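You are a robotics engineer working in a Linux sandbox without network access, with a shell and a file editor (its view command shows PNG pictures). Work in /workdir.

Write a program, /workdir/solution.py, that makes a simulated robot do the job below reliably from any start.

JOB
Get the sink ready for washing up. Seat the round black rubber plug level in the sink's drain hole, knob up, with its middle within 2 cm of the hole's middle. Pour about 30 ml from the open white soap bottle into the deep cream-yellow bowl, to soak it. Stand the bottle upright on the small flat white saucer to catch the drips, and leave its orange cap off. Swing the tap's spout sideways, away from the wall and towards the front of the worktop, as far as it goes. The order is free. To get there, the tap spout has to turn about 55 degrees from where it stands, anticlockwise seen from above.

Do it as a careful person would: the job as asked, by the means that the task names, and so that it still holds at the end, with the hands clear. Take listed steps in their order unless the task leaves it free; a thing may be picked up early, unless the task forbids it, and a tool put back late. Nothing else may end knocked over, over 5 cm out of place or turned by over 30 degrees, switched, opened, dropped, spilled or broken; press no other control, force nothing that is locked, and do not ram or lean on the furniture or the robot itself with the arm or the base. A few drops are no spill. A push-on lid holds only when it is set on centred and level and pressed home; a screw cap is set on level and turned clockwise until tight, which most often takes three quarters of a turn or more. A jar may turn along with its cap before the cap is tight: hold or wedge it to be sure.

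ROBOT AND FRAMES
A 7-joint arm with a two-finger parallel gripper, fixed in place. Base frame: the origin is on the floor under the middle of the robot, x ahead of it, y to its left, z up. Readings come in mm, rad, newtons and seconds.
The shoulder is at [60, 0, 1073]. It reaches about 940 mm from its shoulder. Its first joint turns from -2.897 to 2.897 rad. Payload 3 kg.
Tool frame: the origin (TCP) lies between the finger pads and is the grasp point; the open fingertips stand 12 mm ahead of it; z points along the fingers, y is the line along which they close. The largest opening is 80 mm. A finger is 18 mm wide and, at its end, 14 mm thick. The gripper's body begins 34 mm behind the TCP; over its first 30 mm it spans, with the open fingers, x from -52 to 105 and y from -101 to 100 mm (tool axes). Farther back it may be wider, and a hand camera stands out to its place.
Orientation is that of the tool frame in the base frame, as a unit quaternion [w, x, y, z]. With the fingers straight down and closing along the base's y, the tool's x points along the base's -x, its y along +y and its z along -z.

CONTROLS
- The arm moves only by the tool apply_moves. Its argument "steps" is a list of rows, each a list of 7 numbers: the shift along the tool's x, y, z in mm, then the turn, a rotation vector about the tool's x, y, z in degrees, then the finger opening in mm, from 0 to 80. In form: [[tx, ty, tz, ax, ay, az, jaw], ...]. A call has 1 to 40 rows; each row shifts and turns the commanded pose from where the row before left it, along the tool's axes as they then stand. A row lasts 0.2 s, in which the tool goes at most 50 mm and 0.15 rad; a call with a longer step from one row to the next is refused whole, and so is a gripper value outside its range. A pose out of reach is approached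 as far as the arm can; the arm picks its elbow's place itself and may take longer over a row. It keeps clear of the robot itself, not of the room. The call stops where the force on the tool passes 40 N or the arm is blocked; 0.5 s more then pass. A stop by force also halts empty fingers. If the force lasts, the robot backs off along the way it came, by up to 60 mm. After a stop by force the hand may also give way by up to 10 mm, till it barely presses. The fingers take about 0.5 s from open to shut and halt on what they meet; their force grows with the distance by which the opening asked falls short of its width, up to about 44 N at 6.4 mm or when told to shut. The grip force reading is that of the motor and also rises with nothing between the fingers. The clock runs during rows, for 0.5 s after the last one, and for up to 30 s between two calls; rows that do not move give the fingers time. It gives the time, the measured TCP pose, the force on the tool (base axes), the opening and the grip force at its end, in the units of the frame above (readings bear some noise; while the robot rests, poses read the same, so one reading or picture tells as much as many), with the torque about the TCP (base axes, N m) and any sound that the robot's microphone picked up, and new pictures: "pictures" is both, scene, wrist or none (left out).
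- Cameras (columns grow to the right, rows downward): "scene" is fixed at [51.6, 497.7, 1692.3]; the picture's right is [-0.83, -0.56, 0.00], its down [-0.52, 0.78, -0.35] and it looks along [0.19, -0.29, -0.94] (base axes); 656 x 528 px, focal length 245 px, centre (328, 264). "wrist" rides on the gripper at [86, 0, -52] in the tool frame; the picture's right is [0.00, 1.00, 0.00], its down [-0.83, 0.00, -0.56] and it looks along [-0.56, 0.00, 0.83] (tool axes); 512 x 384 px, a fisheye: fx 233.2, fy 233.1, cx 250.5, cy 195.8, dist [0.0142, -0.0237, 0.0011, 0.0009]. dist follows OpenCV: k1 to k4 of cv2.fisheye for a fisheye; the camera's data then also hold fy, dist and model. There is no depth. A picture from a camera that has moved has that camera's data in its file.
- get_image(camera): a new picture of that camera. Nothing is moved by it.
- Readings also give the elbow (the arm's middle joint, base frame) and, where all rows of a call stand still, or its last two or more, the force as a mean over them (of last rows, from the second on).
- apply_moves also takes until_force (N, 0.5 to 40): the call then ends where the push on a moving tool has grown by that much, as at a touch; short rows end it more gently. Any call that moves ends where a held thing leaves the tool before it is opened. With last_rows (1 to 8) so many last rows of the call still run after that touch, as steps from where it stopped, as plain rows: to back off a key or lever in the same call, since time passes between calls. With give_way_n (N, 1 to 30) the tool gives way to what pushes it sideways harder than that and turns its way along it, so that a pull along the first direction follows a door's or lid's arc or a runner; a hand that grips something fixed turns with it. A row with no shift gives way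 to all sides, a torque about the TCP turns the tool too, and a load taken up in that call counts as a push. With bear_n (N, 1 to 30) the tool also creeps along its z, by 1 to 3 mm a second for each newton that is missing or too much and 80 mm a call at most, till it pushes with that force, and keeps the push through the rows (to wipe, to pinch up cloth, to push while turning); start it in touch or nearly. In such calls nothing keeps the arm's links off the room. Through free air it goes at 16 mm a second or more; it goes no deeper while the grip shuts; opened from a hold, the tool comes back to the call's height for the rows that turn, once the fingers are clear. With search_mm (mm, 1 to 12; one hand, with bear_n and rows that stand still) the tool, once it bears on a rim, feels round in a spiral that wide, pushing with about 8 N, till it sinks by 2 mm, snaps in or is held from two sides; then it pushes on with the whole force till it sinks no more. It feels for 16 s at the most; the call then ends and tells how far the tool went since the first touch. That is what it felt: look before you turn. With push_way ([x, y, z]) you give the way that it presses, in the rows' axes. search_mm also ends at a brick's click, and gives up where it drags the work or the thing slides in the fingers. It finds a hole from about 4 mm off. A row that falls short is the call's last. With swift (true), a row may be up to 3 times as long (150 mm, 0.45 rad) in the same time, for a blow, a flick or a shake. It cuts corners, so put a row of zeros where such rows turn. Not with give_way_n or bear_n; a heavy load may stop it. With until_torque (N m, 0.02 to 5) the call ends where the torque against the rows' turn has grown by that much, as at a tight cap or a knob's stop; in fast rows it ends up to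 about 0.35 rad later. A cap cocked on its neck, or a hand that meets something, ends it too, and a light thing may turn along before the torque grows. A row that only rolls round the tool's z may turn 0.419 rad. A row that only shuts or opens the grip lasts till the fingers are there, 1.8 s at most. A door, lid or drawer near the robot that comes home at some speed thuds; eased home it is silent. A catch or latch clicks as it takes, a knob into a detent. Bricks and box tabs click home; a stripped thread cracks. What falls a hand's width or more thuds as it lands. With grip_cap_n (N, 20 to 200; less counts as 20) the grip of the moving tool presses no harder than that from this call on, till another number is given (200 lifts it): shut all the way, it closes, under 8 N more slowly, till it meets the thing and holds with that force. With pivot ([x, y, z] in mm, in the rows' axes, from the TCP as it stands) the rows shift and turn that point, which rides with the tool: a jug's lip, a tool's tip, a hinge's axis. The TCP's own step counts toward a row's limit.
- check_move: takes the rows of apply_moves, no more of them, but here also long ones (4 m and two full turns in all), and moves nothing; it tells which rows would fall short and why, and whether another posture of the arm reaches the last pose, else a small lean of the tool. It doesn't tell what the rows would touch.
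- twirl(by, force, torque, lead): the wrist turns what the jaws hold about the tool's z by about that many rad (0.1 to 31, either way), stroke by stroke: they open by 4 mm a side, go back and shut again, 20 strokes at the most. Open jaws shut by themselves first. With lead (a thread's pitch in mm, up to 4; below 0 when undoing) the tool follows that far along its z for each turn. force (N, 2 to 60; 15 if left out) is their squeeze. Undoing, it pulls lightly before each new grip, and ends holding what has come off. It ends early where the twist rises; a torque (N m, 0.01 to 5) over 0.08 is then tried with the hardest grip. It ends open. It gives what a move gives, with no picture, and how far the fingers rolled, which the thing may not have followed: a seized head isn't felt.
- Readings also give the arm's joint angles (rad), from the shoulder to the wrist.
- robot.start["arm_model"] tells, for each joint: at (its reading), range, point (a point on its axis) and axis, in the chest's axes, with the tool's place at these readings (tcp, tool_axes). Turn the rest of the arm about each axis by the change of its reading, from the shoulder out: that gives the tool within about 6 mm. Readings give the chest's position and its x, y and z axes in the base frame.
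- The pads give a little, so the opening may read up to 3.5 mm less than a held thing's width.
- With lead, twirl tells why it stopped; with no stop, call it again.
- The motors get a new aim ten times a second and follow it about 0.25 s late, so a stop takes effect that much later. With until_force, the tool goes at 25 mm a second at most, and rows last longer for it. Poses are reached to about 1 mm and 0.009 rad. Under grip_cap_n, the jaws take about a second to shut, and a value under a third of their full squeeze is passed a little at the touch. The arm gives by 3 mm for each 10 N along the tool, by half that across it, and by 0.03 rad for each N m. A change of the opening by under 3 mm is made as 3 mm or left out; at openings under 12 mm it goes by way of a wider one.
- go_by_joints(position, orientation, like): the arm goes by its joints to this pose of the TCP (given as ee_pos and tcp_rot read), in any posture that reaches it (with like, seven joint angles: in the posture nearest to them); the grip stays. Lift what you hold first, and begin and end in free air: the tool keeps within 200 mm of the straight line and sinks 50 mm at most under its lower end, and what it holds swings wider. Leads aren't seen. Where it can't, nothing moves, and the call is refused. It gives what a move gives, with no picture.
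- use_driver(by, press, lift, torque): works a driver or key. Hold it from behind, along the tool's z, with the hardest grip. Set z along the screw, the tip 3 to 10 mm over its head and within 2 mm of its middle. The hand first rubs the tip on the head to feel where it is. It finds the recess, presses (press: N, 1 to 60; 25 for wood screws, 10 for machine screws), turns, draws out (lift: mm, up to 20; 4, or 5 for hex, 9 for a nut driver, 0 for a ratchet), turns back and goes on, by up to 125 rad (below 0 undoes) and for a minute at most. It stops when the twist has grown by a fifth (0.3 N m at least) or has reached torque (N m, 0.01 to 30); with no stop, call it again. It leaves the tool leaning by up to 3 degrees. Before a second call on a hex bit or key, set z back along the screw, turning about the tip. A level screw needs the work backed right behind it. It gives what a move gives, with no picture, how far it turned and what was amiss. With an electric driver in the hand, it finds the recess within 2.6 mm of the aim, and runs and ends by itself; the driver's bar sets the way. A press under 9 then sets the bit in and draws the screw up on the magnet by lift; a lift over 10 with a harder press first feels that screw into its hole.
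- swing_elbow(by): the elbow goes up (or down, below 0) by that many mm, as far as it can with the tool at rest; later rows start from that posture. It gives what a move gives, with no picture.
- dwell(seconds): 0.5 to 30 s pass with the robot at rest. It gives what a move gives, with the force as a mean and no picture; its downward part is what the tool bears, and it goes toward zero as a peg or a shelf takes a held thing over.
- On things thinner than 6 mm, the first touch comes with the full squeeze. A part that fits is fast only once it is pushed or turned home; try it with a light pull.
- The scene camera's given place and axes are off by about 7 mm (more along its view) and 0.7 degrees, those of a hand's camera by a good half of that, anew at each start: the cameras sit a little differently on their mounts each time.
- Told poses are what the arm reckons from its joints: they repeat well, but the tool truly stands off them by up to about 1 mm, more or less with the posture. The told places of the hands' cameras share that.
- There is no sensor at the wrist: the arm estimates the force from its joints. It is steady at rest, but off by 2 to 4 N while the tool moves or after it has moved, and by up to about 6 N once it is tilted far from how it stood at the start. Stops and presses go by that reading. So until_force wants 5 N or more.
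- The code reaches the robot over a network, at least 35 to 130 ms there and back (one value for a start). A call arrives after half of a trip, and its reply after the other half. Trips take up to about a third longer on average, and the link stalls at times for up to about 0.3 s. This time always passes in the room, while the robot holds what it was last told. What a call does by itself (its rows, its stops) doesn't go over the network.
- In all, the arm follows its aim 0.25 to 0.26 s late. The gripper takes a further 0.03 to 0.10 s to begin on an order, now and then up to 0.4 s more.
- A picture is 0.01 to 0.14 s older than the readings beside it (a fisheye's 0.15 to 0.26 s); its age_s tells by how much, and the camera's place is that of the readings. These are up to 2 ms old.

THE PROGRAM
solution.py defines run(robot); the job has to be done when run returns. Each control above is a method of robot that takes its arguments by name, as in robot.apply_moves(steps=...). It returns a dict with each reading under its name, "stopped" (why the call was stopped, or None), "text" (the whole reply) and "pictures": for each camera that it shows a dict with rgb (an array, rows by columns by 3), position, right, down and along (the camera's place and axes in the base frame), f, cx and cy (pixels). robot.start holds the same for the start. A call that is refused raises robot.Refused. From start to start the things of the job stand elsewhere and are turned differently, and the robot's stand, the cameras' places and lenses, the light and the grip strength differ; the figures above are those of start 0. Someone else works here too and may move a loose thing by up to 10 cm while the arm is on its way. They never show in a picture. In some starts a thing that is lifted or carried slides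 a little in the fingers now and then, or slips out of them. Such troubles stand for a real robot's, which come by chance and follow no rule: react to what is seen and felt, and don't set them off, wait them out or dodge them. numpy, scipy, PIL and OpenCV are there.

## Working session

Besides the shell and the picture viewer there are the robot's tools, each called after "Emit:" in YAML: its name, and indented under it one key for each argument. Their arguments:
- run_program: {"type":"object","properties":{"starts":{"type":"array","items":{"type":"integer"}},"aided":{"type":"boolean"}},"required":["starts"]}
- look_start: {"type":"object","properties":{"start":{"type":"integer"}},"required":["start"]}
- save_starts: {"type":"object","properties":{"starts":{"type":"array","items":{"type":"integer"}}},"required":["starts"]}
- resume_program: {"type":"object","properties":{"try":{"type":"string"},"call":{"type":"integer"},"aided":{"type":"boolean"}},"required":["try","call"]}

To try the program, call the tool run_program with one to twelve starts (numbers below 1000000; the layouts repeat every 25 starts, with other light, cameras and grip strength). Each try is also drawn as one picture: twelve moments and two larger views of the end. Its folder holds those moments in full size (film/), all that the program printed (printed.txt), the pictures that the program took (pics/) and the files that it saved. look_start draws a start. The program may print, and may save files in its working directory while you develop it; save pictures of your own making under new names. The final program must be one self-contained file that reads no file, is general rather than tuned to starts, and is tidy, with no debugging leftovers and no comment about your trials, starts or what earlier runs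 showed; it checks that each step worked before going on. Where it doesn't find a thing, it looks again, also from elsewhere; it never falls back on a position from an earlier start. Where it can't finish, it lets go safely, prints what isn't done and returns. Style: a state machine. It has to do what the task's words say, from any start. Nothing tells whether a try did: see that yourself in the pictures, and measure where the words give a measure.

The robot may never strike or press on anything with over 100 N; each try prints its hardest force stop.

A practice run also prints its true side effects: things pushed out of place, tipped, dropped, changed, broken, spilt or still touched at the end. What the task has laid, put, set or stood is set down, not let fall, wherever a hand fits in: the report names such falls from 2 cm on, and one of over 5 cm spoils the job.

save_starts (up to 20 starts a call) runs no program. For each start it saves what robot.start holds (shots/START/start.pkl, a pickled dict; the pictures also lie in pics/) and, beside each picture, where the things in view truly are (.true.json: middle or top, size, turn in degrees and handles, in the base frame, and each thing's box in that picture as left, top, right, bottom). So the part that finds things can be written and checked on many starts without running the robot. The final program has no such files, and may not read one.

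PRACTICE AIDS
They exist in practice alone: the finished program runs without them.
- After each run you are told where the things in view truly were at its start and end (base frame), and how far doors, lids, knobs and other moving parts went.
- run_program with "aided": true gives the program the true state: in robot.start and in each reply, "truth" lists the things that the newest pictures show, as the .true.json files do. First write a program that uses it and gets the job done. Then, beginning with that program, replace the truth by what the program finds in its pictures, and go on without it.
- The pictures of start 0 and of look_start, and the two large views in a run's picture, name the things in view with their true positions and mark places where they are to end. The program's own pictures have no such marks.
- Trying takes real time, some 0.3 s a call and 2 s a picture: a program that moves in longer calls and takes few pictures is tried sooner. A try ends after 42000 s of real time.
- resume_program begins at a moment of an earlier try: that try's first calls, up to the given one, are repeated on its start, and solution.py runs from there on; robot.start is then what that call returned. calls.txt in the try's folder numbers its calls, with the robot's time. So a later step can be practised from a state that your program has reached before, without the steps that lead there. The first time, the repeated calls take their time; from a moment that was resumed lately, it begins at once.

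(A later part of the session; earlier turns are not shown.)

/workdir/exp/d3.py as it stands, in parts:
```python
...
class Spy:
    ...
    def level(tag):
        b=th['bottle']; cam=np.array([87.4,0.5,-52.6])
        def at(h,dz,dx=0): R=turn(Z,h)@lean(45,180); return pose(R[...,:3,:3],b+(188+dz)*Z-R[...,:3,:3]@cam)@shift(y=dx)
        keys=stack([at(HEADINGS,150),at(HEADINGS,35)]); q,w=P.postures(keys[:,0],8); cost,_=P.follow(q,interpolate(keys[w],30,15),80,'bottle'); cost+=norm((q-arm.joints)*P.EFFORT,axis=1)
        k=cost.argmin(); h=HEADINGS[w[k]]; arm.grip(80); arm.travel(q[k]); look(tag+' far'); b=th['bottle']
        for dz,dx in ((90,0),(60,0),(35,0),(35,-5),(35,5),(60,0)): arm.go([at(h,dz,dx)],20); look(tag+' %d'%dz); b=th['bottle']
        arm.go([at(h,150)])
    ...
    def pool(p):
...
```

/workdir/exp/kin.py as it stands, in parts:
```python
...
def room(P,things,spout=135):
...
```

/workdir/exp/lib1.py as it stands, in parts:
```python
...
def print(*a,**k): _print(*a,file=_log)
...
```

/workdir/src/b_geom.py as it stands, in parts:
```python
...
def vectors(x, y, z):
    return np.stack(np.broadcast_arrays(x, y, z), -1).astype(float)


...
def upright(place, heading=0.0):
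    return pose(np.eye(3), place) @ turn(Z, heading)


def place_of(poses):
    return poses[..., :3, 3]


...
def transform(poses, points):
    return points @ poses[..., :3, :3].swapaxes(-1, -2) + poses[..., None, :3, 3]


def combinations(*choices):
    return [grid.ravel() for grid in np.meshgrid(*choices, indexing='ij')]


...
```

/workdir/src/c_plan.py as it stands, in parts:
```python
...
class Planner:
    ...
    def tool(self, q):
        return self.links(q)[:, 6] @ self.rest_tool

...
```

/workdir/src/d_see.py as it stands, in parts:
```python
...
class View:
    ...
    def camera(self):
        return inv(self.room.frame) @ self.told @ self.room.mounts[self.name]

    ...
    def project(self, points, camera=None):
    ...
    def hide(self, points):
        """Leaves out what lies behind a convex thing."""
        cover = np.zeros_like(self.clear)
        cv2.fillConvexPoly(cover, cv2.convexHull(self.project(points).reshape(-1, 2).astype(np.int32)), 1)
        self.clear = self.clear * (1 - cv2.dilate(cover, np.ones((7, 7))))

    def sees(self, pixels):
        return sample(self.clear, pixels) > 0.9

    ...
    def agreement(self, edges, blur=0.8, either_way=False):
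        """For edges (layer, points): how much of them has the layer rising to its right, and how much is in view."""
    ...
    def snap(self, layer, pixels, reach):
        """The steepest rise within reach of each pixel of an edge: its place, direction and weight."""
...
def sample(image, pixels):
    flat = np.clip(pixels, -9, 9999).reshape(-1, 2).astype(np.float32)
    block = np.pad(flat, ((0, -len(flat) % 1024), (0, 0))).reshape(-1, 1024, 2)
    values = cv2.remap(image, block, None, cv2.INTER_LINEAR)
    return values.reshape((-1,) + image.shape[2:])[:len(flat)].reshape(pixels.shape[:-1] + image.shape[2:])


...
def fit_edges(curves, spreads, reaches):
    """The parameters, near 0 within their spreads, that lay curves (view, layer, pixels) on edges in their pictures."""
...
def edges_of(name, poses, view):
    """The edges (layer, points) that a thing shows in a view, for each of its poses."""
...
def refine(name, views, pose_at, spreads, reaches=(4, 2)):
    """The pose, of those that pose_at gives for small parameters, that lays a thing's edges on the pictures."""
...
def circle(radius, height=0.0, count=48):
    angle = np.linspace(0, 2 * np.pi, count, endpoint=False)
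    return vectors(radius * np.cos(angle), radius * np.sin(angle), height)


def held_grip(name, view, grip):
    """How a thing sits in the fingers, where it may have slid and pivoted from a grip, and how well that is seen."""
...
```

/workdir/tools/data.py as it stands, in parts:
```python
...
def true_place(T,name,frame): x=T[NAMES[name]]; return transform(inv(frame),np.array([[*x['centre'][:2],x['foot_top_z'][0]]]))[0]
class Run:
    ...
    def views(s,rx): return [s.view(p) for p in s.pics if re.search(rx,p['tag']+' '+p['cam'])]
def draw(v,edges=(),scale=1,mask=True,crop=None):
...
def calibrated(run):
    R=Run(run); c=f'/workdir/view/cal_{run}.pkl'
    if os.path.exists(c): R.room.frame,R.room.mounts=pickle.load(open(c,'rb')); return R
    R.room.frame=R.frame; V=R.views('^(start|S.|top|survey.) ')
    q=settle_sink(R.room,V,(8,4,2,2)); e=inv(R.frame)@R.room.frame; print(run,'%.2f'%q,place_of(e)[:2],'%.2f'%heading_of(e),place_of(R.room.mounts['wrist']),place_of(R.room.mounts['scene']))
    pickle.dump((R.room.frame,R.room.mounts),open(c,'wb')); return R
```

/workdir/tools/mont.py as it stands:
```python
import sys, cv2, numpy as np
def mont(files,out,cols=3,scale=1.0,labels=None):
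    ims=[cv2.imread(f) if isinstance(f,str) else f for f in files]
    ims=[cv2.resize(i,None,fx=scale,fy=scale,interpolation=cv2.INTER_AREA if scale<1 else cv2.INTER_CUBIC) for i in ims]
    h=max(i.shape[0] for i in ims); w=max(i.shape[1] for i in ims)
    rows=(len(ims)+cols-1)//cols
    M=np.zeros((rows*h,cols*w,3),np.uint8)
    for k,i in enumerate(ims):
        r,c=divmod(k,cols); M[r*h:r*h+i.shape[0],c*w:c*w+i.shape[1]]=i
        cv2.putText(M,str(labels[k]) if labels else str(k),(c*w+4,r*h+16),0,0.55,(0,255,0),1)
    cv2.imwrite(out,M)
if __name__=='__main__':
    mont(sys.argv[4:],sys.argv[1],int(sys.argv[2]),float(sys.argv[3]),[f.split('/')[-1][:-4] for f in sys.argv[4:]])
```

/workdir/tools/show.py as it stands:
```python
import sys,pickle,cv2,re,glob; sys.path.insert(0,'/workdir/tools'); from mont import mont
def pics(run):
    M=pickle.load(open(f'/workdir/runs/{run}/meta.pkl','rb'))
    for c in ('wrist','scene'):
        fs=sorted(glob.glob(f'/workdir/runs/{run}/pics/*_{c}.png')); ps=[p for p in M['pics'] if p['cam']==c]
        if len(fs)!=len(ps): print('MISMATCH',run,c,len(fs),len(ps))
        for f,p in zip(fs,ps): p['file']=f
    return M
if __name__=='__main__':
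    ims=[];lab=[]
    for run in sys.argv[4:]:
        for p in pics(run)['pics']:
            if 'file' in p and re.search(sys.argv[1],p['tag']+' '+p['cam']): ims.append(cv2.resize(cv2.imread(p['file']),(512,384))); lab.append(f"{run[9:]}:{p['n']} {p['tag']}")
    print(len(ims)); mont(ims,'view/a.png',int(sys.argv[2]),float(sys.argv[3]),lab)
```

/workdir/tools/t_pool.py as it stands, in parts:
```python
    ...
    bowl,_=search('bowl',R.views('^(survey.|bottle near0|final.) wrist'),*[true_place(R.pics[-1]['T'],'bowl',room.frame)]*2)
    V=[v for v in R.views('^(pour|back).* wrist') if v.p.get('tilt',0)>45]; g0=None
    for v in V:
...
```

```bash
cd /workdir; cat > tools/t_level.py <<'E'
exec(open('/workdir/tools/data.py').read())
ims=[];lab=[]
for s in (0,3,9,10,14,18):
    R=calibrated(f'014_start{s}')
    for tag in 'AB':
        V=R.views(f'^level{tag} (35|60) wrist')
        for v in V[:2]:
            b=true_place(v.p['T'],'bottle',R.room.frame)
            u=v.project((b+188*Z)[None])[0]
            im=cv2.getRectSubPix(v.lens['rgb'][...,::-1].copy(),(240,240),(float(u[0]),float(u[1]))); ims.append(cv2.resize(im,(360,360),interpolation=cv2.INTER_CUBIC)); lab.append(f'{s} {v.p["tag"]}')
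mont(ims,'view/a.png',6,.75,lab)
E
python tools/t_level.py
```

```text
014_start0 0.89 [-1.   0.3] 0.06 [ 0.7 -2.8  0.1] [ 2.   6.4 -3.9]
014_start3 0.87 [-1.   0.1] 0.12 [ 1.5  4.4 -0.8] [ 5.4 -1.1  3.9]
014_start9 0.88 [ 0.9 -1.7] -0.05 [-3.4  1.  12.4] [-5.   2.7  6.8]
014_start10 0.89 [-1.   0.6] 0.03 [ 3.8  1.6 -5.2] [ 4.1 -1.3  2. ]
014_start14 0.91 [0.7 0.7] 0.00 [-0.4  4.7  3.6] [-0.6  2.8 -4.3]
014_start18 0.89 [0.8 0.2] 0.03 [2.7 0.4 7. ] [-1.4  4.1 19.2]
```

View /workdir/view/a.png

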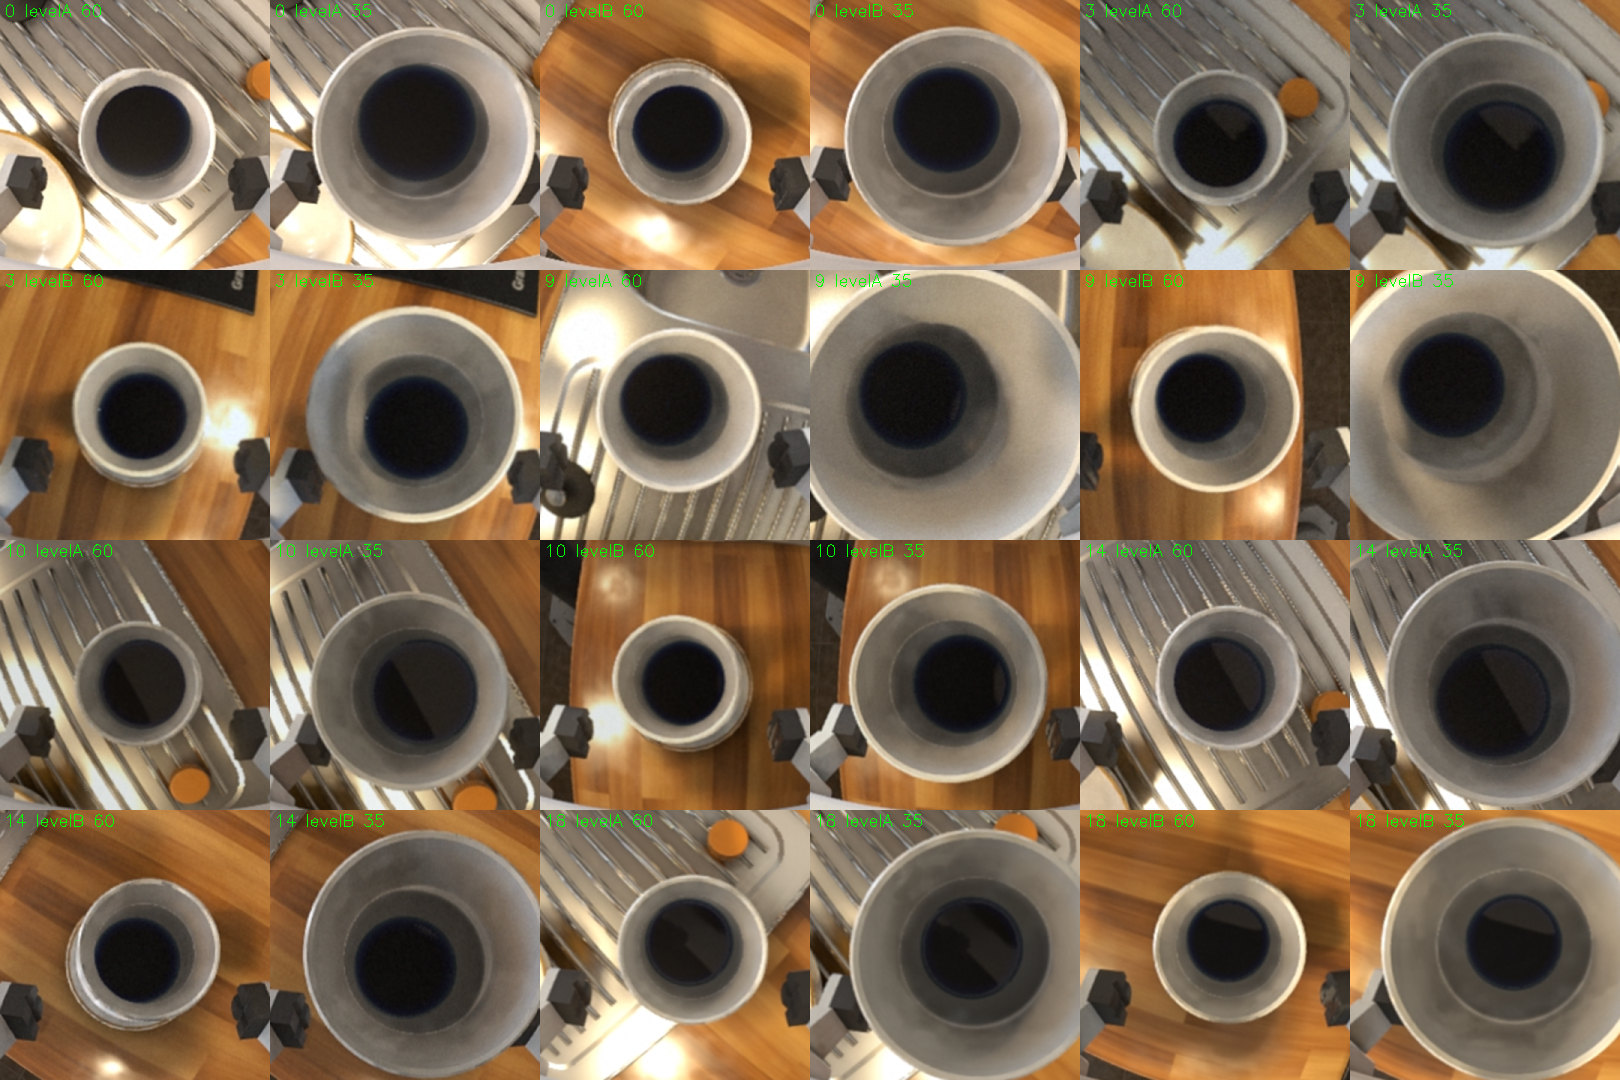

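```bash
cd /workdir; cat > tools/t_level.py <<'E'
exec(open('/workdir/tools/data.py').read())
ims=[];lab=[]; out={}
def rays(v,px):
    L=v.lens; x=(px[...,0]-L['cx'])/L['f']; y=(px[...,1]-L['cy'])/L['fy']; td=np.hypot(x,y)+1e-9; t=td.copy()
    for _ in range(8): t=td/np.polyval([*L['dist'][::-1],1],t*t)
    return vectors(x/td*np.sin(t),y/td*np.sin(t),np.cos(t))@v.camera[:3,:3].T
def fit_circle(v,px):
    d=rays(v,px); p=d[:,:2]/-d[:,2:]
    f=lambda a:norm(p-a[:2],axis=1)-a[2]
    a=least_squares(f,[*p.mean(0),norm(p-p.mean(0),axis=1).mean()],loss='cauchy',f_scale=.002).x
    return a,np.median(abs(f(a)))
for s in (0,3,9,10,14,18):
    R=calibrated(f'014_start{s}')
    for tag in 'AB':
        V=R.views(f'^level{tag} (35|60|90) wrist'); rows=[]
        for v in V:
            b=true_place(v.p['T'],'bottle',R.room.frame); u=v.project((b+140*Z)[None])[0]
            g=v.lens['rgb'].astype('f4'); red=cv2.GaussianBlur(g[...,0],(0,0),1)
            m=(red<np.percentile(red[int(u[1])-25:int(u[1])+25,int(u[0])-25:int(u[0])+25],30)+18).astype('u1'); m=cv2.morphologyEx(m,cv2.MORPH_CLOSE,np.ones((5,5)))
            n,l=cv2.connectedComponents(m); k=np.bincount(l[int(u[1])-25:int(u[1])+25,int(u[0])-25:int(u[0])+25].ravel())[1:].argmax()+1
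            (cx,cy),r=cv2.minEnclosingCircle(np.argwhere(l==k)[:,::-1].astype('f4'))
            a=np.linspace(0,2*np.pi,90,endpoint=False)[::-1]; px=np.c_[cx+r*np.cos(a),cy+r*np.sin(a)]
            v.clear[:]=1; v.layers['lin']=g[...,0]/100
            for reach in (6,3):
                px,_,w=v.snap('red',px,reach)
                e=cv2.fitEllipse(px.astype('f4')); 
                c,rr=np.array(e[0]),np.mean(e[1])/2; px0=px; px=np.c_[c[0]+rr*np.cos(a),c[1]+rr*np.sin(a)]
            c,err=fit_circle(v,px0); h=v.camera[2,3]-b[2]
            rows.append((h,c[2],err)); 
            im=v.lens['rgb'][...,::-1].copy(); im=cv2.resize(np.clip(im*2.,0,255).astype('u1'),None,fx=2,fy=2)
            for p in px0: cv2.circle(im,tuple(int(x) for x in (p+.5)*2),1,(0,255,0),-1)
            if len(rows) in (2,3): ims.append(cv2.getRectSubPix(im,(300,300),(cx*2,cy*2))); lab.append(f'{s} {v.p["tag"]}')
        rows=np.array(rows); out[s,tag]=rows
        print(s,tag,' '.join('%.1f:%.1f'%(h,h-28.5/t) for h,t,e in rows))
mont(ims,'view/a.png',6,.8,lab)
pickle.dump(out,open('view/level.pkl','wb'))
E
python tools/t_level.py
```

```text
0 A 278.4:62.9 248.2:86.2 223.6:96.7 223.5:93.4 223.2:96.3 248.8:86.7
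0 B 279.1:60.6 247.8:77.4 223.4:82.6 224.0:81.2 223.3:82.8 248.4:77.4
3 A 277.1:60.2 248.3:81.9 222.9:91.2 222.8:88.1 223.5:89.5 247.9:83.6
3 B 278.2:56.5 247.8:75.1 223.2:79.0 222.7:78.5 223.2:77.9 247.7:75.2
9 A 265.8:59.5 235.8:71.5 210.9:71.8 210.3:70.9 210.1:71.8 236.0:70.8
9 B 265.7:56.2 235.5:66.7 210.6:68.7 209.7:68.2 210.9:68.8 235.8:67.1
10 A 282.4:58.4 253.0:82.8 227.4:83.7 228.1:98.7 227.9:73.7 252.8:78.5
10 B 283.7:53.0 252.3:71.4 227.9:74.1 227.8:74.2 228.2:74.0 252.8:68.0
14 A 273.8:65.9 243.3:82.1 218.4:90.0 218.9:86.4 218.4:88.5 244.0:78.4
14 B 273.0:55.2 244.3:68.6 218.2:70.4 219.1:70.0 218.0:69.8 243.8:68.1
18 A 271.2:63.2 241.0:71.5 216.4:71.8 215.6:72.0 216.2:71.2 240.8:71.4
18 B 270.8:55.5 240.5:58.2 215.8:60.2 216.5:60.1 215.8:60.0 241.2:58.3
```

View /workdir/view/a.png

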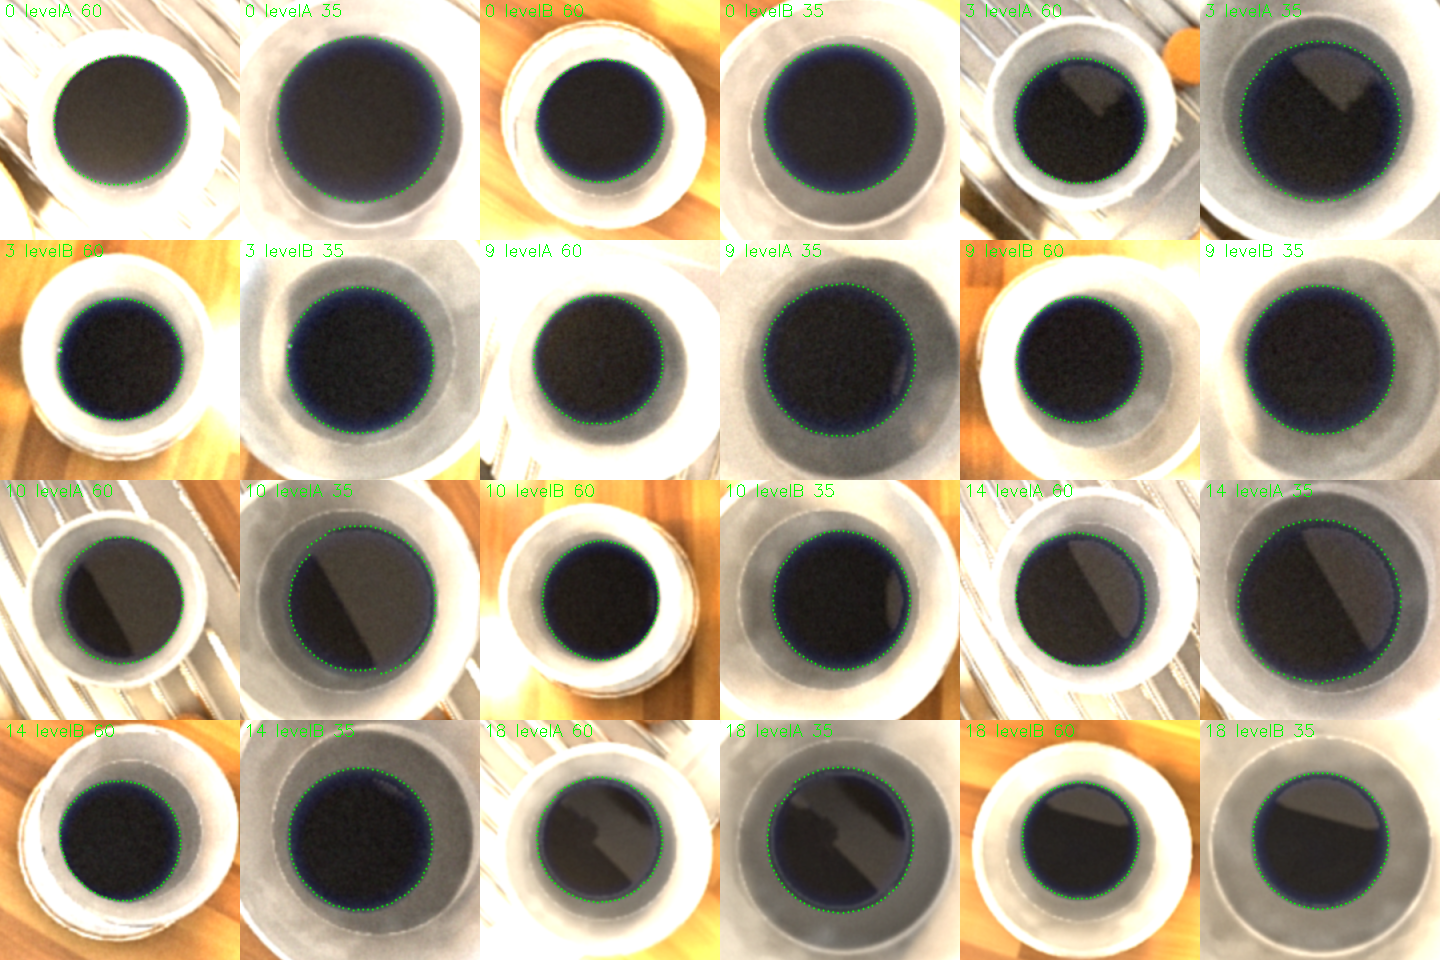

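```bash
cd /workdir; cat > tools/t_level.py <<'E'
exec(open('/workdir/tools/data.py').read())
from scipy.optimize import minimize
def level(v,b,Rr=28.5):
    v.clear[:]=1
    def score(P,blur): return sum(v.agreement([(l,P)],blur)[0] for l in ('red','warm'))/2
    x,y,z=combinations(np.arange(-12,12.1,1.5),np.arange(-12,12.1,1.5),np.arange(45,108,2.))
    c=b+vectors(x,y,z); s=score(c[:,None]+circle(Rr,0,48),1.2); c=c[s.argmax()]
    ring=circle(Rr,0,120)
    d=fit_edges(lambda d:[(v,l,v.project(c+d+ring)) for l in ('warm',)],np.array([5,5,9.]),(3,2,2))
    e=fit_edges(lambda d:[(v,l,v.project(c+d+ring)) for l in ('red',)],np.array([5,5,9.]),(3,2,2))
    return (c+d-b)[2],(c+e-b)[2],s.max()
if __name__=='__main__':
  out={}
  for run in sys.argv[1:]:
    R=calibrated(run); res=[]
    for tag in 'AB':
        V=R.views(f'^level{tag} (35) wrist')
        rows=np.array([level(v,true_place(v.p['T'],'bottle',R.room.frame)) for v in V]); res.append(np.median(rows,0))
        print(run,tag,rows[:,0],rows[:,1],(rows[:,2]*100).round())
    out[run]=(res[0]-res[1])[:2]*np.pi*28.5**2/1000; print('   ml',out[run])
E
python tools/t_level.py 014_start{0,3,9,10,14,18}; for s in 0 3 9 10 14 18; do grep TILT runs/014_start$s/log.txt | awk '$5>2{printf "%s:%s ", $2,$5}'; echo; done
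```

```text
014_start0 A [95.8 93.3 94.9] [96.7 91.7 96.2] [94. 78. 94.]
014_start0 B [81.3 79.8 81.3] [82.6 81.2 82.8] [97. 97. 97.]
   ml [34.8 34.7]
014_start3 A [89.6 87.4 88.3] [90.9 87.8 89. ] [93. 94. 94.]
014_start3 B [77.4 76.6 76.4] [78.9 78.4 77.7] [97. 97. 97.]
   ml [29.7 27. ]
014_start9 A [71.5 71.2 70.9] [72.1 71.6 71.7] [95. 84. 94.]
014_start9 B [67.6 66.6 67.4] [68.9 68.2 68.8] [97. 97. 97.]
   ml [9.9 7.4]
014_start10 A [83.7 88.8 82.6] [83.5 88.8 73. ] [88. 86. 72.]
014_start10 B [73.2 73.4 72.5] [74.1 74.2 73.8] [97. 96. 94.]
   ml [26.8 23.7]
014_start14 A [89.4 87.9 88.3] [89.4 87.1 88.5] [92. 78. 94.]
014_start14 B [70.  69.1 69.2] [70.6 69.7 69.9] [97. 96. 97.]
   ml [48.8 47.5]
014_start18 A [71.1 71.6 70.3] [71.9 72.2 71.4] [92. 92. 94.]
014_start18 B [58.8 58.9 58.6] [60.2 60.2 60.1] [96. 96. 96.]
   ml [31.4 29.7]
81.5:6.3 81.5:6.3 82.0:10.2 82.0:10.2 82.5:22.7 82.5:22.7 83.0:28.0 83.0:28.0 83.5:34.0 83.5:35.7 84.0:37.1 84.0:37.1 84.5:41.1 84.5:41.1 85.0:43.2 81.0:43.0 75.0:42.4 62:22.6 0:35.1 
74:4.0 74.5:3.5 74.5:3.5 75.0:4.2 75.0:4.2 75.5:3.5 75.5:4.1 76.0:4.1 76.0:4.0 76.5:4.0 76.5:4.2 77.0:4.4 77.0:3.9 77.5:4.0 77.5:4.5 78.0:4.1 78.0:4.1 78.5:4.0 78.5:4.0 79.0:4.7 79.0:4.6 79.5:4.0 79.5:4.7 80.0:4.6 80.0:4.5 80.5:4.5 80.5:4.1 81.0:4.5 81.0:4.5 81.5:4.2 81.5:4.3 82.0:7.4 82.0:7.4 82.5:10.7 82.5:10.6 83.0:11.6 83.0:11.6 83.5:15.7 83.5:15.7 84.0:19.9 84.0:19.9 84.5:32.8 84.5:32.8 85.0:35.6 85.0:35.6 85.5:39.2 85.5:39.2 86.0:40.1 82.0:39.7 76.0:39.5 62:21.8 
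86:23.6 86:23.6 86.5:25.6 86.5:25.3 87.0:35.0 87.0:35.0 87.5:37.4 83.5:34.1 77.5:36.1 0:9.6 
65:6.3 74:5.3 74.5:5.8 74.5:5.8 75.0:5.6 75.0:5.7 75.5:5.7 75.5:5.7 76.0:5.7 76.0:5.7 76.5:5.7 76.5:5.7 77.0:5.6 77.0:5.6 77.5:5.6 77.5:5.7 78.0:6.3 78.0:6.3 78.5:5.7 78.5:5.7 79.0:5.7 79.0:5.7 79.5:6.0 79.5:6.0 80.0:6.1 80.0:6.1 80.5:6.1 80.5:6.1 81.0:6.4 81.0:6.4 81.5:5.8 81.5:5.8 82.0:6.2 82.0:6.2 82.5:6.4 82.5:6.4 83.0:9.0 83.0:8.9 83.5:9.1 83.5:9.1 84.0:17.3 84.0:17.3 84.5:17.5 84.5:17.5 85.0:24.1 85.0:24.2 85.5:29.0 85.5:28.9 86.0:31.9 86.0:31.9 86.5:38.4 86.5:42.7 82.5:39.4 76.5:37.5 62:24.9 
81.5:7.8 81.5:9.2 82.0:18.7 82.0:18.7 82.5:22.5 82.5:22.5 83.0:23.6 83.0:23.5 83.5:26.6 83.5:26.6 84.0:29.1 84.0:29.1 84.5:30.2 84.5:30.2 85.0:38.9 85.0:38.9 85.5:40.0 85.5:40.0 86.0:41.2 86.0:41.8 86.5:43.6 86.5:43.6 87.0:44.1 83.0:41.1 77.0:40.6 62:21.4 
65:6.3 74:5.0 74.5:5.2 74.5:4.4 75.0:5.2 75.0:5.2 75.5:4.2 75.5:4.2 76.0:3.3 76.0:3.3 76.5:3.8 76.5:3.8 77.0:3.2 77.0:3.2 77.5:4.2 77.5:3.4 78.0:3.3 78.0:3.5 78.5:3.1 78.5:3.1 79.0:3.2 79.0:3.4 79.5:2.9 81.5:2.1 83.5:2.2 86.0:11.4 86.0:11.3 86.5:13.6 86.5:13.6 87.0:25.6 87.0:25.7 87.5:25.5 87.5:25.6 88.0:34.3 88.0:34.2 88.5:37.4 88.5:37.4 89.0:40.4 85.0:41.6 79.0:42.1 
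```

```bash
cd /workdir; python tools/show.py '^(back 62|pool[012]) ' 6 0.62 014_start{0,3,9,10,14,18}; python tools/show.py '^(back 62.0|pool[012]) ' 4 0.8 014_start{0,3,9,14}
```

```text
18
16
```

View /workdir/view/a.png

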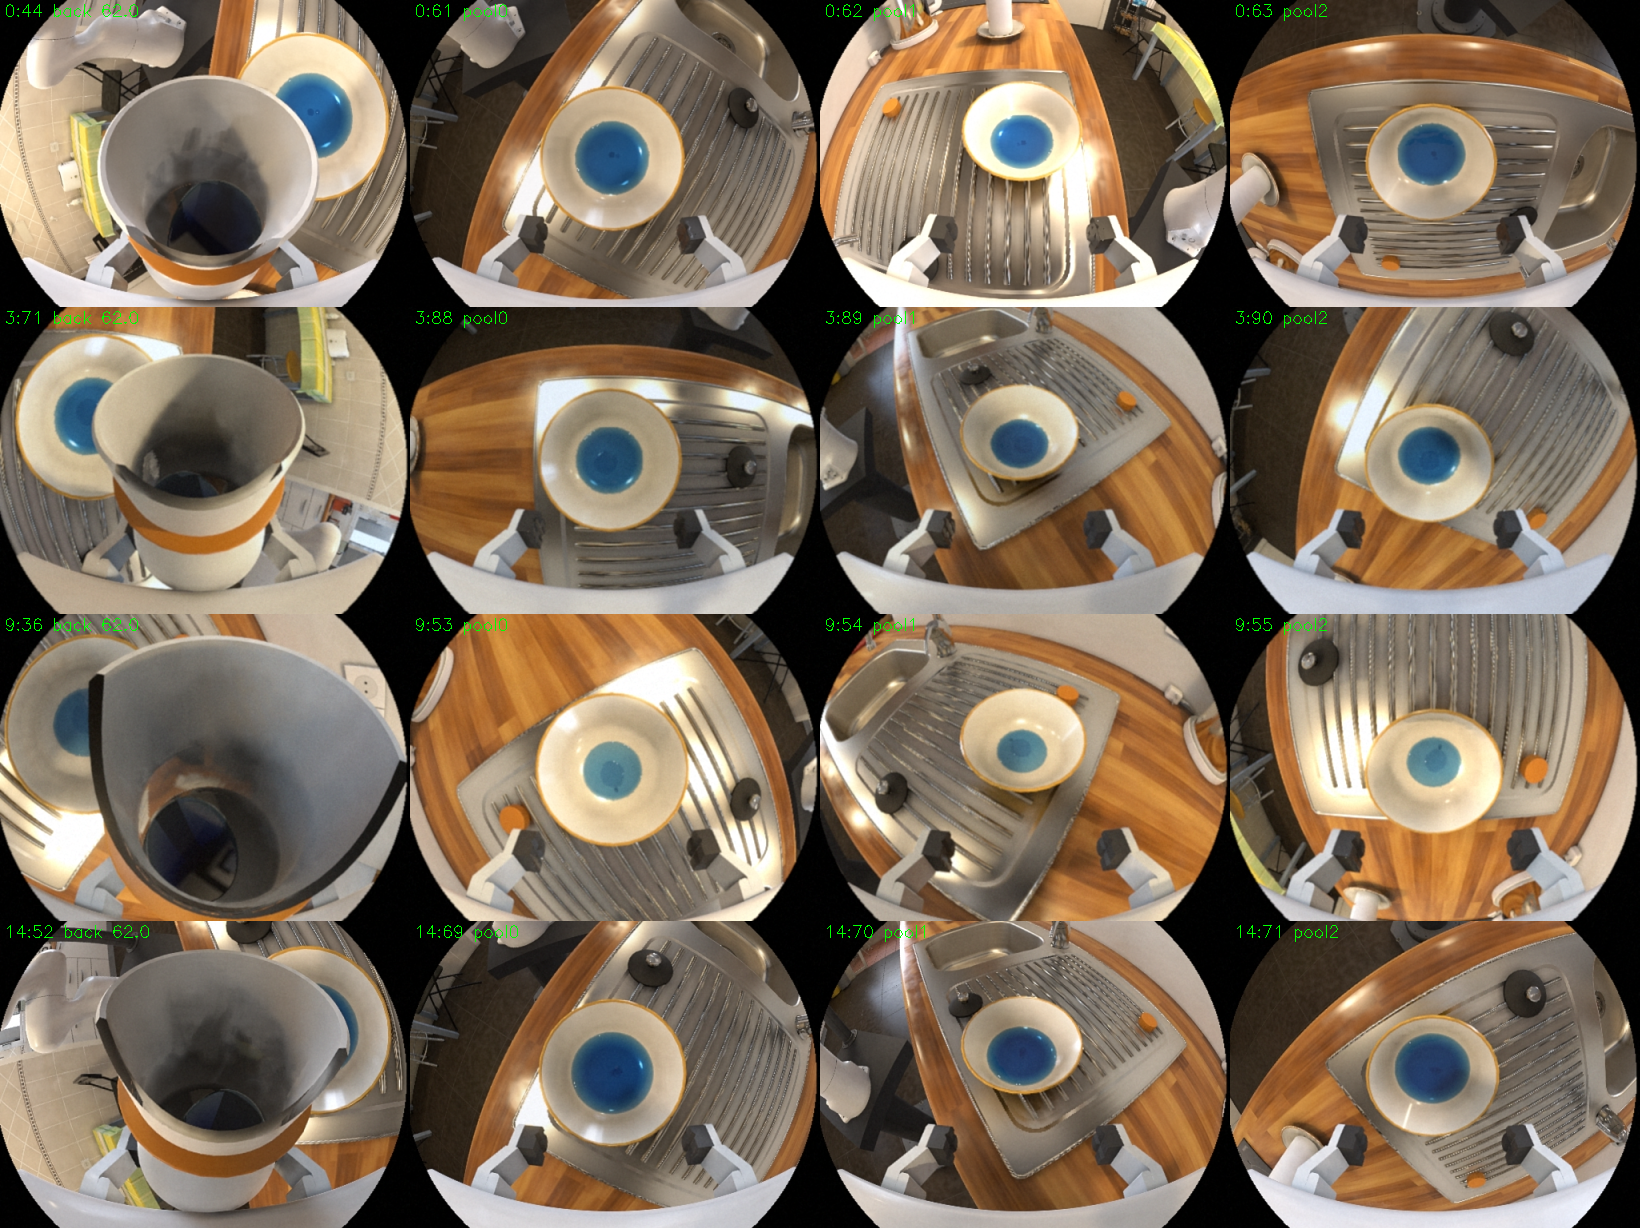

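```bash
cd /workdir; cat > tools/t_last.py <<'E'
exec(open('/workdir/tools/data.py').read())
ims=[];lab=[]
for s in (0,3,9,10,14,18):
    R=calibrated(f'014_start{s}')
    P=[p for p in R.pics if p['tag'].startswith('pour')]
    for p in (P[-7],P[-1]): ims.append(cv2.imread(p['file'])); lab.append(f"{s} {p['tag']}")
mont(ims,'view/a.png',4,.8,lab)
E
python tools/t_last.py
```

```text
(no output)
```

View /workdir/view/a.png

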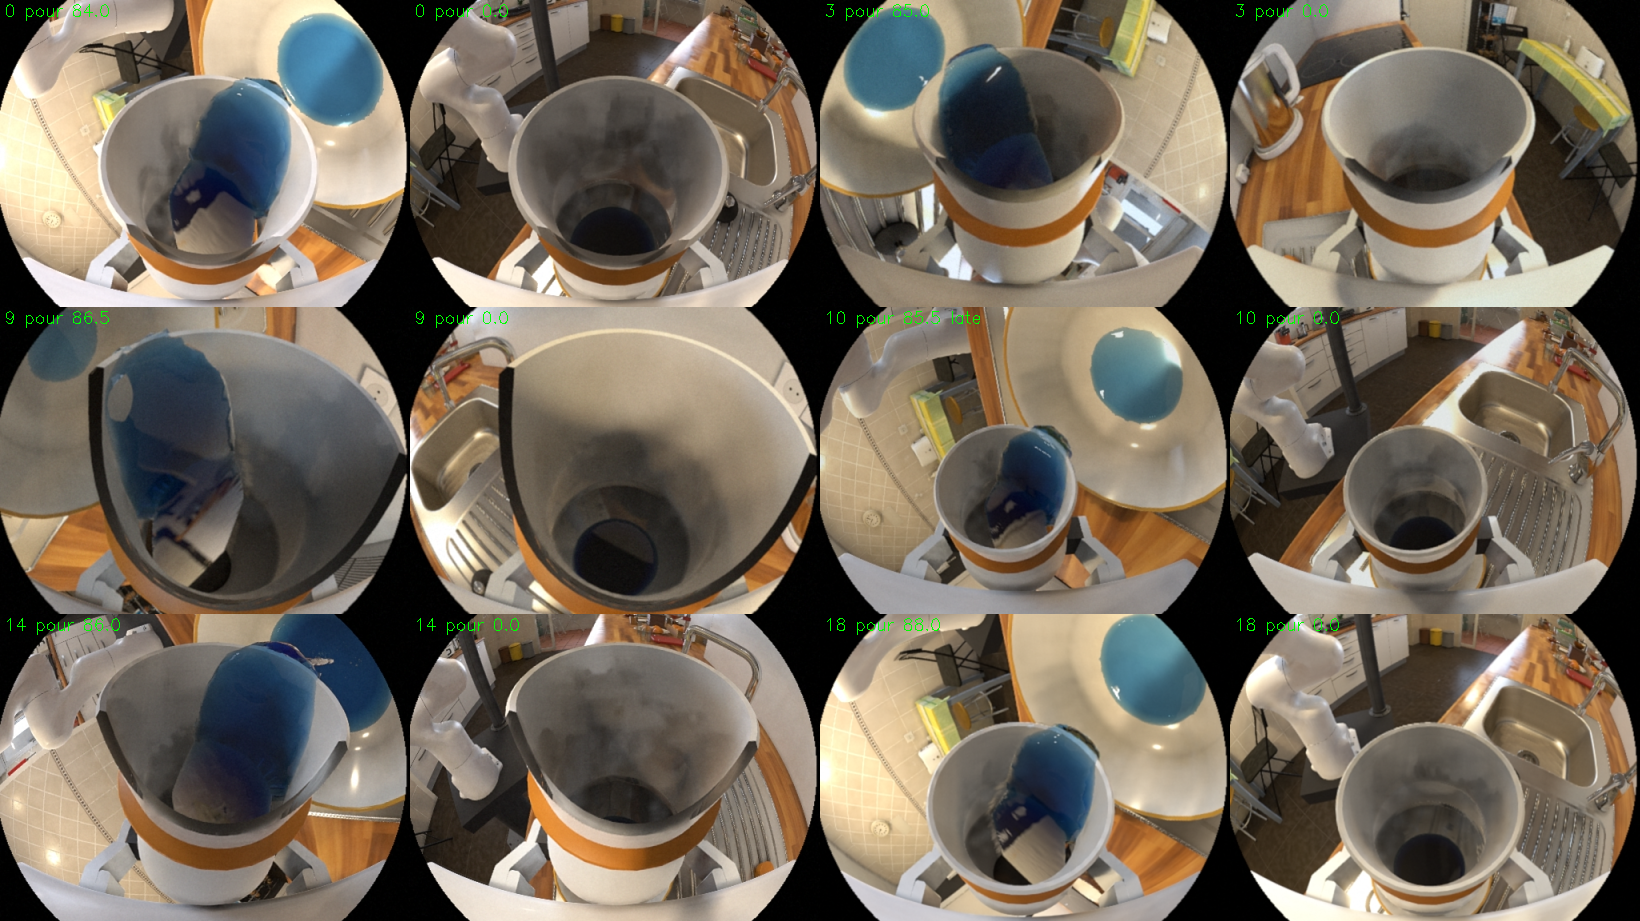

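```bash
cd /workdir; cat > tools/t_pool2.py <<'E'
exec(open('/workdir/tools/data.py').read())
ML={0:34.8,3:29,9:9,10:26,14:48.3,18:30.6}
def lin(x): x=x/255.; return np.where(x<.04045,x/12.92,((x+.055)/1.055)**2.4)
def measure(v,bowl,Zp=14):
    b=refine('bowl',[v],lambda a:upright(bowl+a),[4,4,6],(8,4,2,2)); b=place_of(b)
    rr=np.arange(15,56,.25); s,seen=v.agreement([('red',b+circle(1,0,90)*rr[:,None,None]+Zp*Z)],1.2); k=(s/(seen+.1)).argmax()
    c=fit_edges(lambda c:[(v,'red',v.project(b+circle(rr[k]+c[0],Zp,90)+(*c[1:],0)))],np.array([5,1,1.]),(4,2,2))
    r=rr[k]+c[0]; im=lin(v.lens['rgb'].astype('f4')).astype('f4')
    def col(a,b_,z):
        P=v.project(np.vstack([b+circle(x,z,40) for x in np.linspace(a,b_,6)])); ok=v.sees(P); return sample(im,P)[ok] if ok.any() else np.full((1,3),np.nan)
    cream=np.median(col(r+4,r+8,20),0); p=col(4,20,Zp)/cream
    return b-bowl,r,c[1:],s[k]/(seen[k]+.1),seen[k],np.median(p,0),np.median((p[:,1]-p[:,0])/(p[:,2]-p[:,0]))
ims=[];lab=[]
for s in (9,10,3,18,0,14):
    R=calibrated(f'014_start{s}'); print(s,ML[s])
    V=R.views('^(pour|back).* wrist'); V=[v for v in V if v.p.get('tilt',0)>70]
    g=held_grip('bottle',V[0],V[0].p['grip'])[0]
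    for v in V[-3:]: v.hide(transform(inv(R.room.frame)@v.tool@inv(g),np.vstack([circle(17.5,188),circle(19,171),circle(30,120)])))
    for v in V[-3:]+R.views('^pool. wrist'):
        bowl=true_place(v.p['T'],'bowl',R.room.frame); d,r,c,q,seen,col,hue=measure(v,bowl)
        print('  %-14s'%v.p['tag'],d,'r %.1f'%r,c,'q %.2f seen %.2f'%(q,seen),(col*100),'hue %.3f'%hue)
        ims.append(draw(v,[('red',bowl+d+circle(r,14,60)+(*c,0))]+edges_of('bowl',upright(bowl+d),v))); lab.append(f"{s} {v.p['tag']}")
mont(ims,'view/a.png',6,.6,lab)
E
python tools/t_pool2.py
```

```text
9 9
  pour 87.5      [ 0.7 -0.1  1.8] r 32.3 [-0.4  0.4] q 0.67 seen 0.22 [13.6 39.5 77.3] hue 0.398
  back 83.5      [ 0.2 -0.1  2.2] r 32.2 [-0.1 -0.3] q 0.73 seen 0.30 [ 9.9 29.8 64.6] hue 0.360
  back 77.5      [-0.2 -0.1  2.4] r 32.0 [ 0.4 -0.1] q 0.80 seen 0.47 [ 9.5 29.2 65.1] hue 0.354
  pool0          [0.7 1.1 1.7] r 31.3 [0.4 1.4] q 0.89 seen 1.00 [ 9.5 31.8 72.3] hue 0.357
  pool1          [-0.7 -1.  -0.1] r 31.6 [0.7 2. ] q 0.89 seen 1.00 [ 8.4 27.  65.3] hue 0.332
  pool2          [ 1.3 -1.5  1.3] r 31.1 [0.  1.8] q 0.89 seen 1.00 [ 9.5 33.4 76.4] hue 0.357
10 26
  pour 86.5 late [-0.  -0.9  1.8] r 44.7 [-1.2 -0.9] q 0.79 seen 0.67 [ 44.1  63.7 107.1] hue 0.309
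  back 82.5      [ 0.3 -0.6  1.7] r 41.1 [-0.9 -1. ] q 0.82 seen 0.93 [ 3.9 27.3 94.8] hue 0.256
  back 76.5      [ 0.6 -0.2  2. ] r 40.7 [-1. -1.] q 0.88 seen 1.00 [ 3.6 24.7 83.4] hue 0.263
  pool0          [ 1.1 -0.1  1.5] r 40.1 [-0.3 -0.2] q 0.90 seen 1.00 [ 4.4 23.7 79.2] hue 0.260
  pool1          [-1.5  0.7  0.4] r 39.8 [-0.3 -2.7] q 0.89 seen 1.00 [ 3.4 16.5 59.4] hue 0.234
  pool2          [0.1 0.1 0.7] r 39.9 [ 1.5 -0.4] q 0.90 seen 1.00 [ 5.  20.9 68.1] hue 0.253
3 29
  pour 86.0      [-1.2  1.1  2.2] r 31.3 [0.1 0.1] q 0.78 seen 0.84 [ 9.7 32.6 71.1] hue 0.366
  back 82.0      [-1.3  0.9  2.5] r 30.9 [ 0.1 -0. ] q 0.77 seen 1.00 [ 6.8 26.4 64. ] hue 0.338
  back 76.0      [-1.   0.8  2.4] r 31.2 [-0.2  0.4] q 0.69 seen 1.00 [ 5.2 24.3 61.2] hue 0.349
  pool0          [0.9 1.7 0.8] r 38.5 [-0.2 -0.1] q 0.90 seen 1.00 [ 3.3 18.5 63.8] hue 0.251
  pool1          [ 1.2 -0.9  0.5] r 38.3 [1.  2.3] q 0.89 seen 1.00 [ 4.8 16.2 53.3] hue 0.233
  pool2          [1.5 0.9 1.1] r 38.4 [ 0.5 -1. ] q 0.89 seen 1.00 [ 2.8 16.8 60.4] hue 0.251
18 30.6
  pour 89.0      [ 1.7 -2.  -0.2] r 39.2 [-0.9 -1.5] q 0.81 seen 0.57 [ 4.7 28.  89.1] hue 0.276
  back 85.0      [ 1.8 -2.  -0.5] r 40.2 [-0.8 -0.9] q 0.83 seen 0.63 [ 4.4 28.4 92.7] hue 0.272
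  back 79.0      [ 1.2 -2.1 -0.6] r 39.9 [-0.5 -0.4] q 0.87 seen 0.82 [ 4.  25.8 83.9] hue 0.271
  pool0          [2.3 0.4 3.8] r 38.5 [ 0.4 -0.3] q 0.90 seen 1.00 [ 4.3 23.4 75.7] hue 0.268
  pool1          [ 2.3 -2.3  0.4] r 38.8 [0.9 2.4] q 0.90 seen 1.00 [ 2.3 14.4 51. ] hue 0.245
  pool2          [2.5 1.8 0.2] r 39.0 [ 1.1 -0.9] q 0.90 seen 1.00 [ 2.9 19.5 65. ] hue 0.265
0 34.8
  pour 85.0      [ 1.4 -0.7  0.4] r 42.4 [-0.5 -0.4] q 0.80 seen 0.53 [ 2.6 18.4 71.9] hue 0.229
  back 81.0      [ 1.6 -0.5  0.3] r 43.0 [-0.6 -0.4] q 0.84 seen 0.60 [ 2.3 17.6 72. ] hue 0.228
  back 75.0      [ 1.5 -0.5  0.4] r 42.7 [-0.6 -0.2] q 0.87 seen 0.73 [ 2.3 18.2 72.6] hue 0.225
  pool0          [1.4 0.8 3.3] r 41.7 [-0.1  0.5] q 0.90 seen 1.00 [ 2.8 19.1 73.1] hue 0.230
  pool1          [-1.2  1.7  1.5] r 41.5 [-0.3 -3. ] q 0.89 seen 1.00 [ 3.6 15.9 59.9] hue 0.215
  pool2          [-0.4  2.1  1.1] r 42.0 [2.2 0.3] q 0.89 seen 1.00 [ 4.1 17.8 67.9] hue 0.215
14 48.3
  pour 87.0      [ 1.1 -1.6 -0.9] r 46.9 [-0.5  0.5] q 0.58 seen 0.18 [ 2.3  9.6 39.1] hue 0.198
  back 83.0      [ 1.  -1.7 -1.2] r 47.6 [-0.6  0.3] q 0.64 seen 0.20 [ 2.4  9.9 43.6] hue 0.183
  back 77.0      [ 1.  -1.4 -0.6] r 47.1 [-0.5  0.3] q 0.75 seen 0.32 [ 2.4 10.4 45.6] hue 0.182
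  pool0          [1.7 0.5 4.1] r 45.7 [0.2 0.3] q 0.90 seen 1.00 [ 2.2 13.8 62. ] hue 0.192
  pool1          [ 1.8 -1.7  0.6] r 46.1 [2. 4.] q 0.85 seen 1.00 [ 3.9 12.3 57.6] hue 0.157
  pool2          [0.9 2.  1.2] r 46.2 [ 2.3 -1.1] q 0.89 seen 1.00 [ 4.6 14.3 60. ] hue 0.175
```

```bash
cd /workdir; python tools/show.py '^(pour 8[56]|back).* wrist' 4 0.8 014_start3 014_start10
```

```text
19
```

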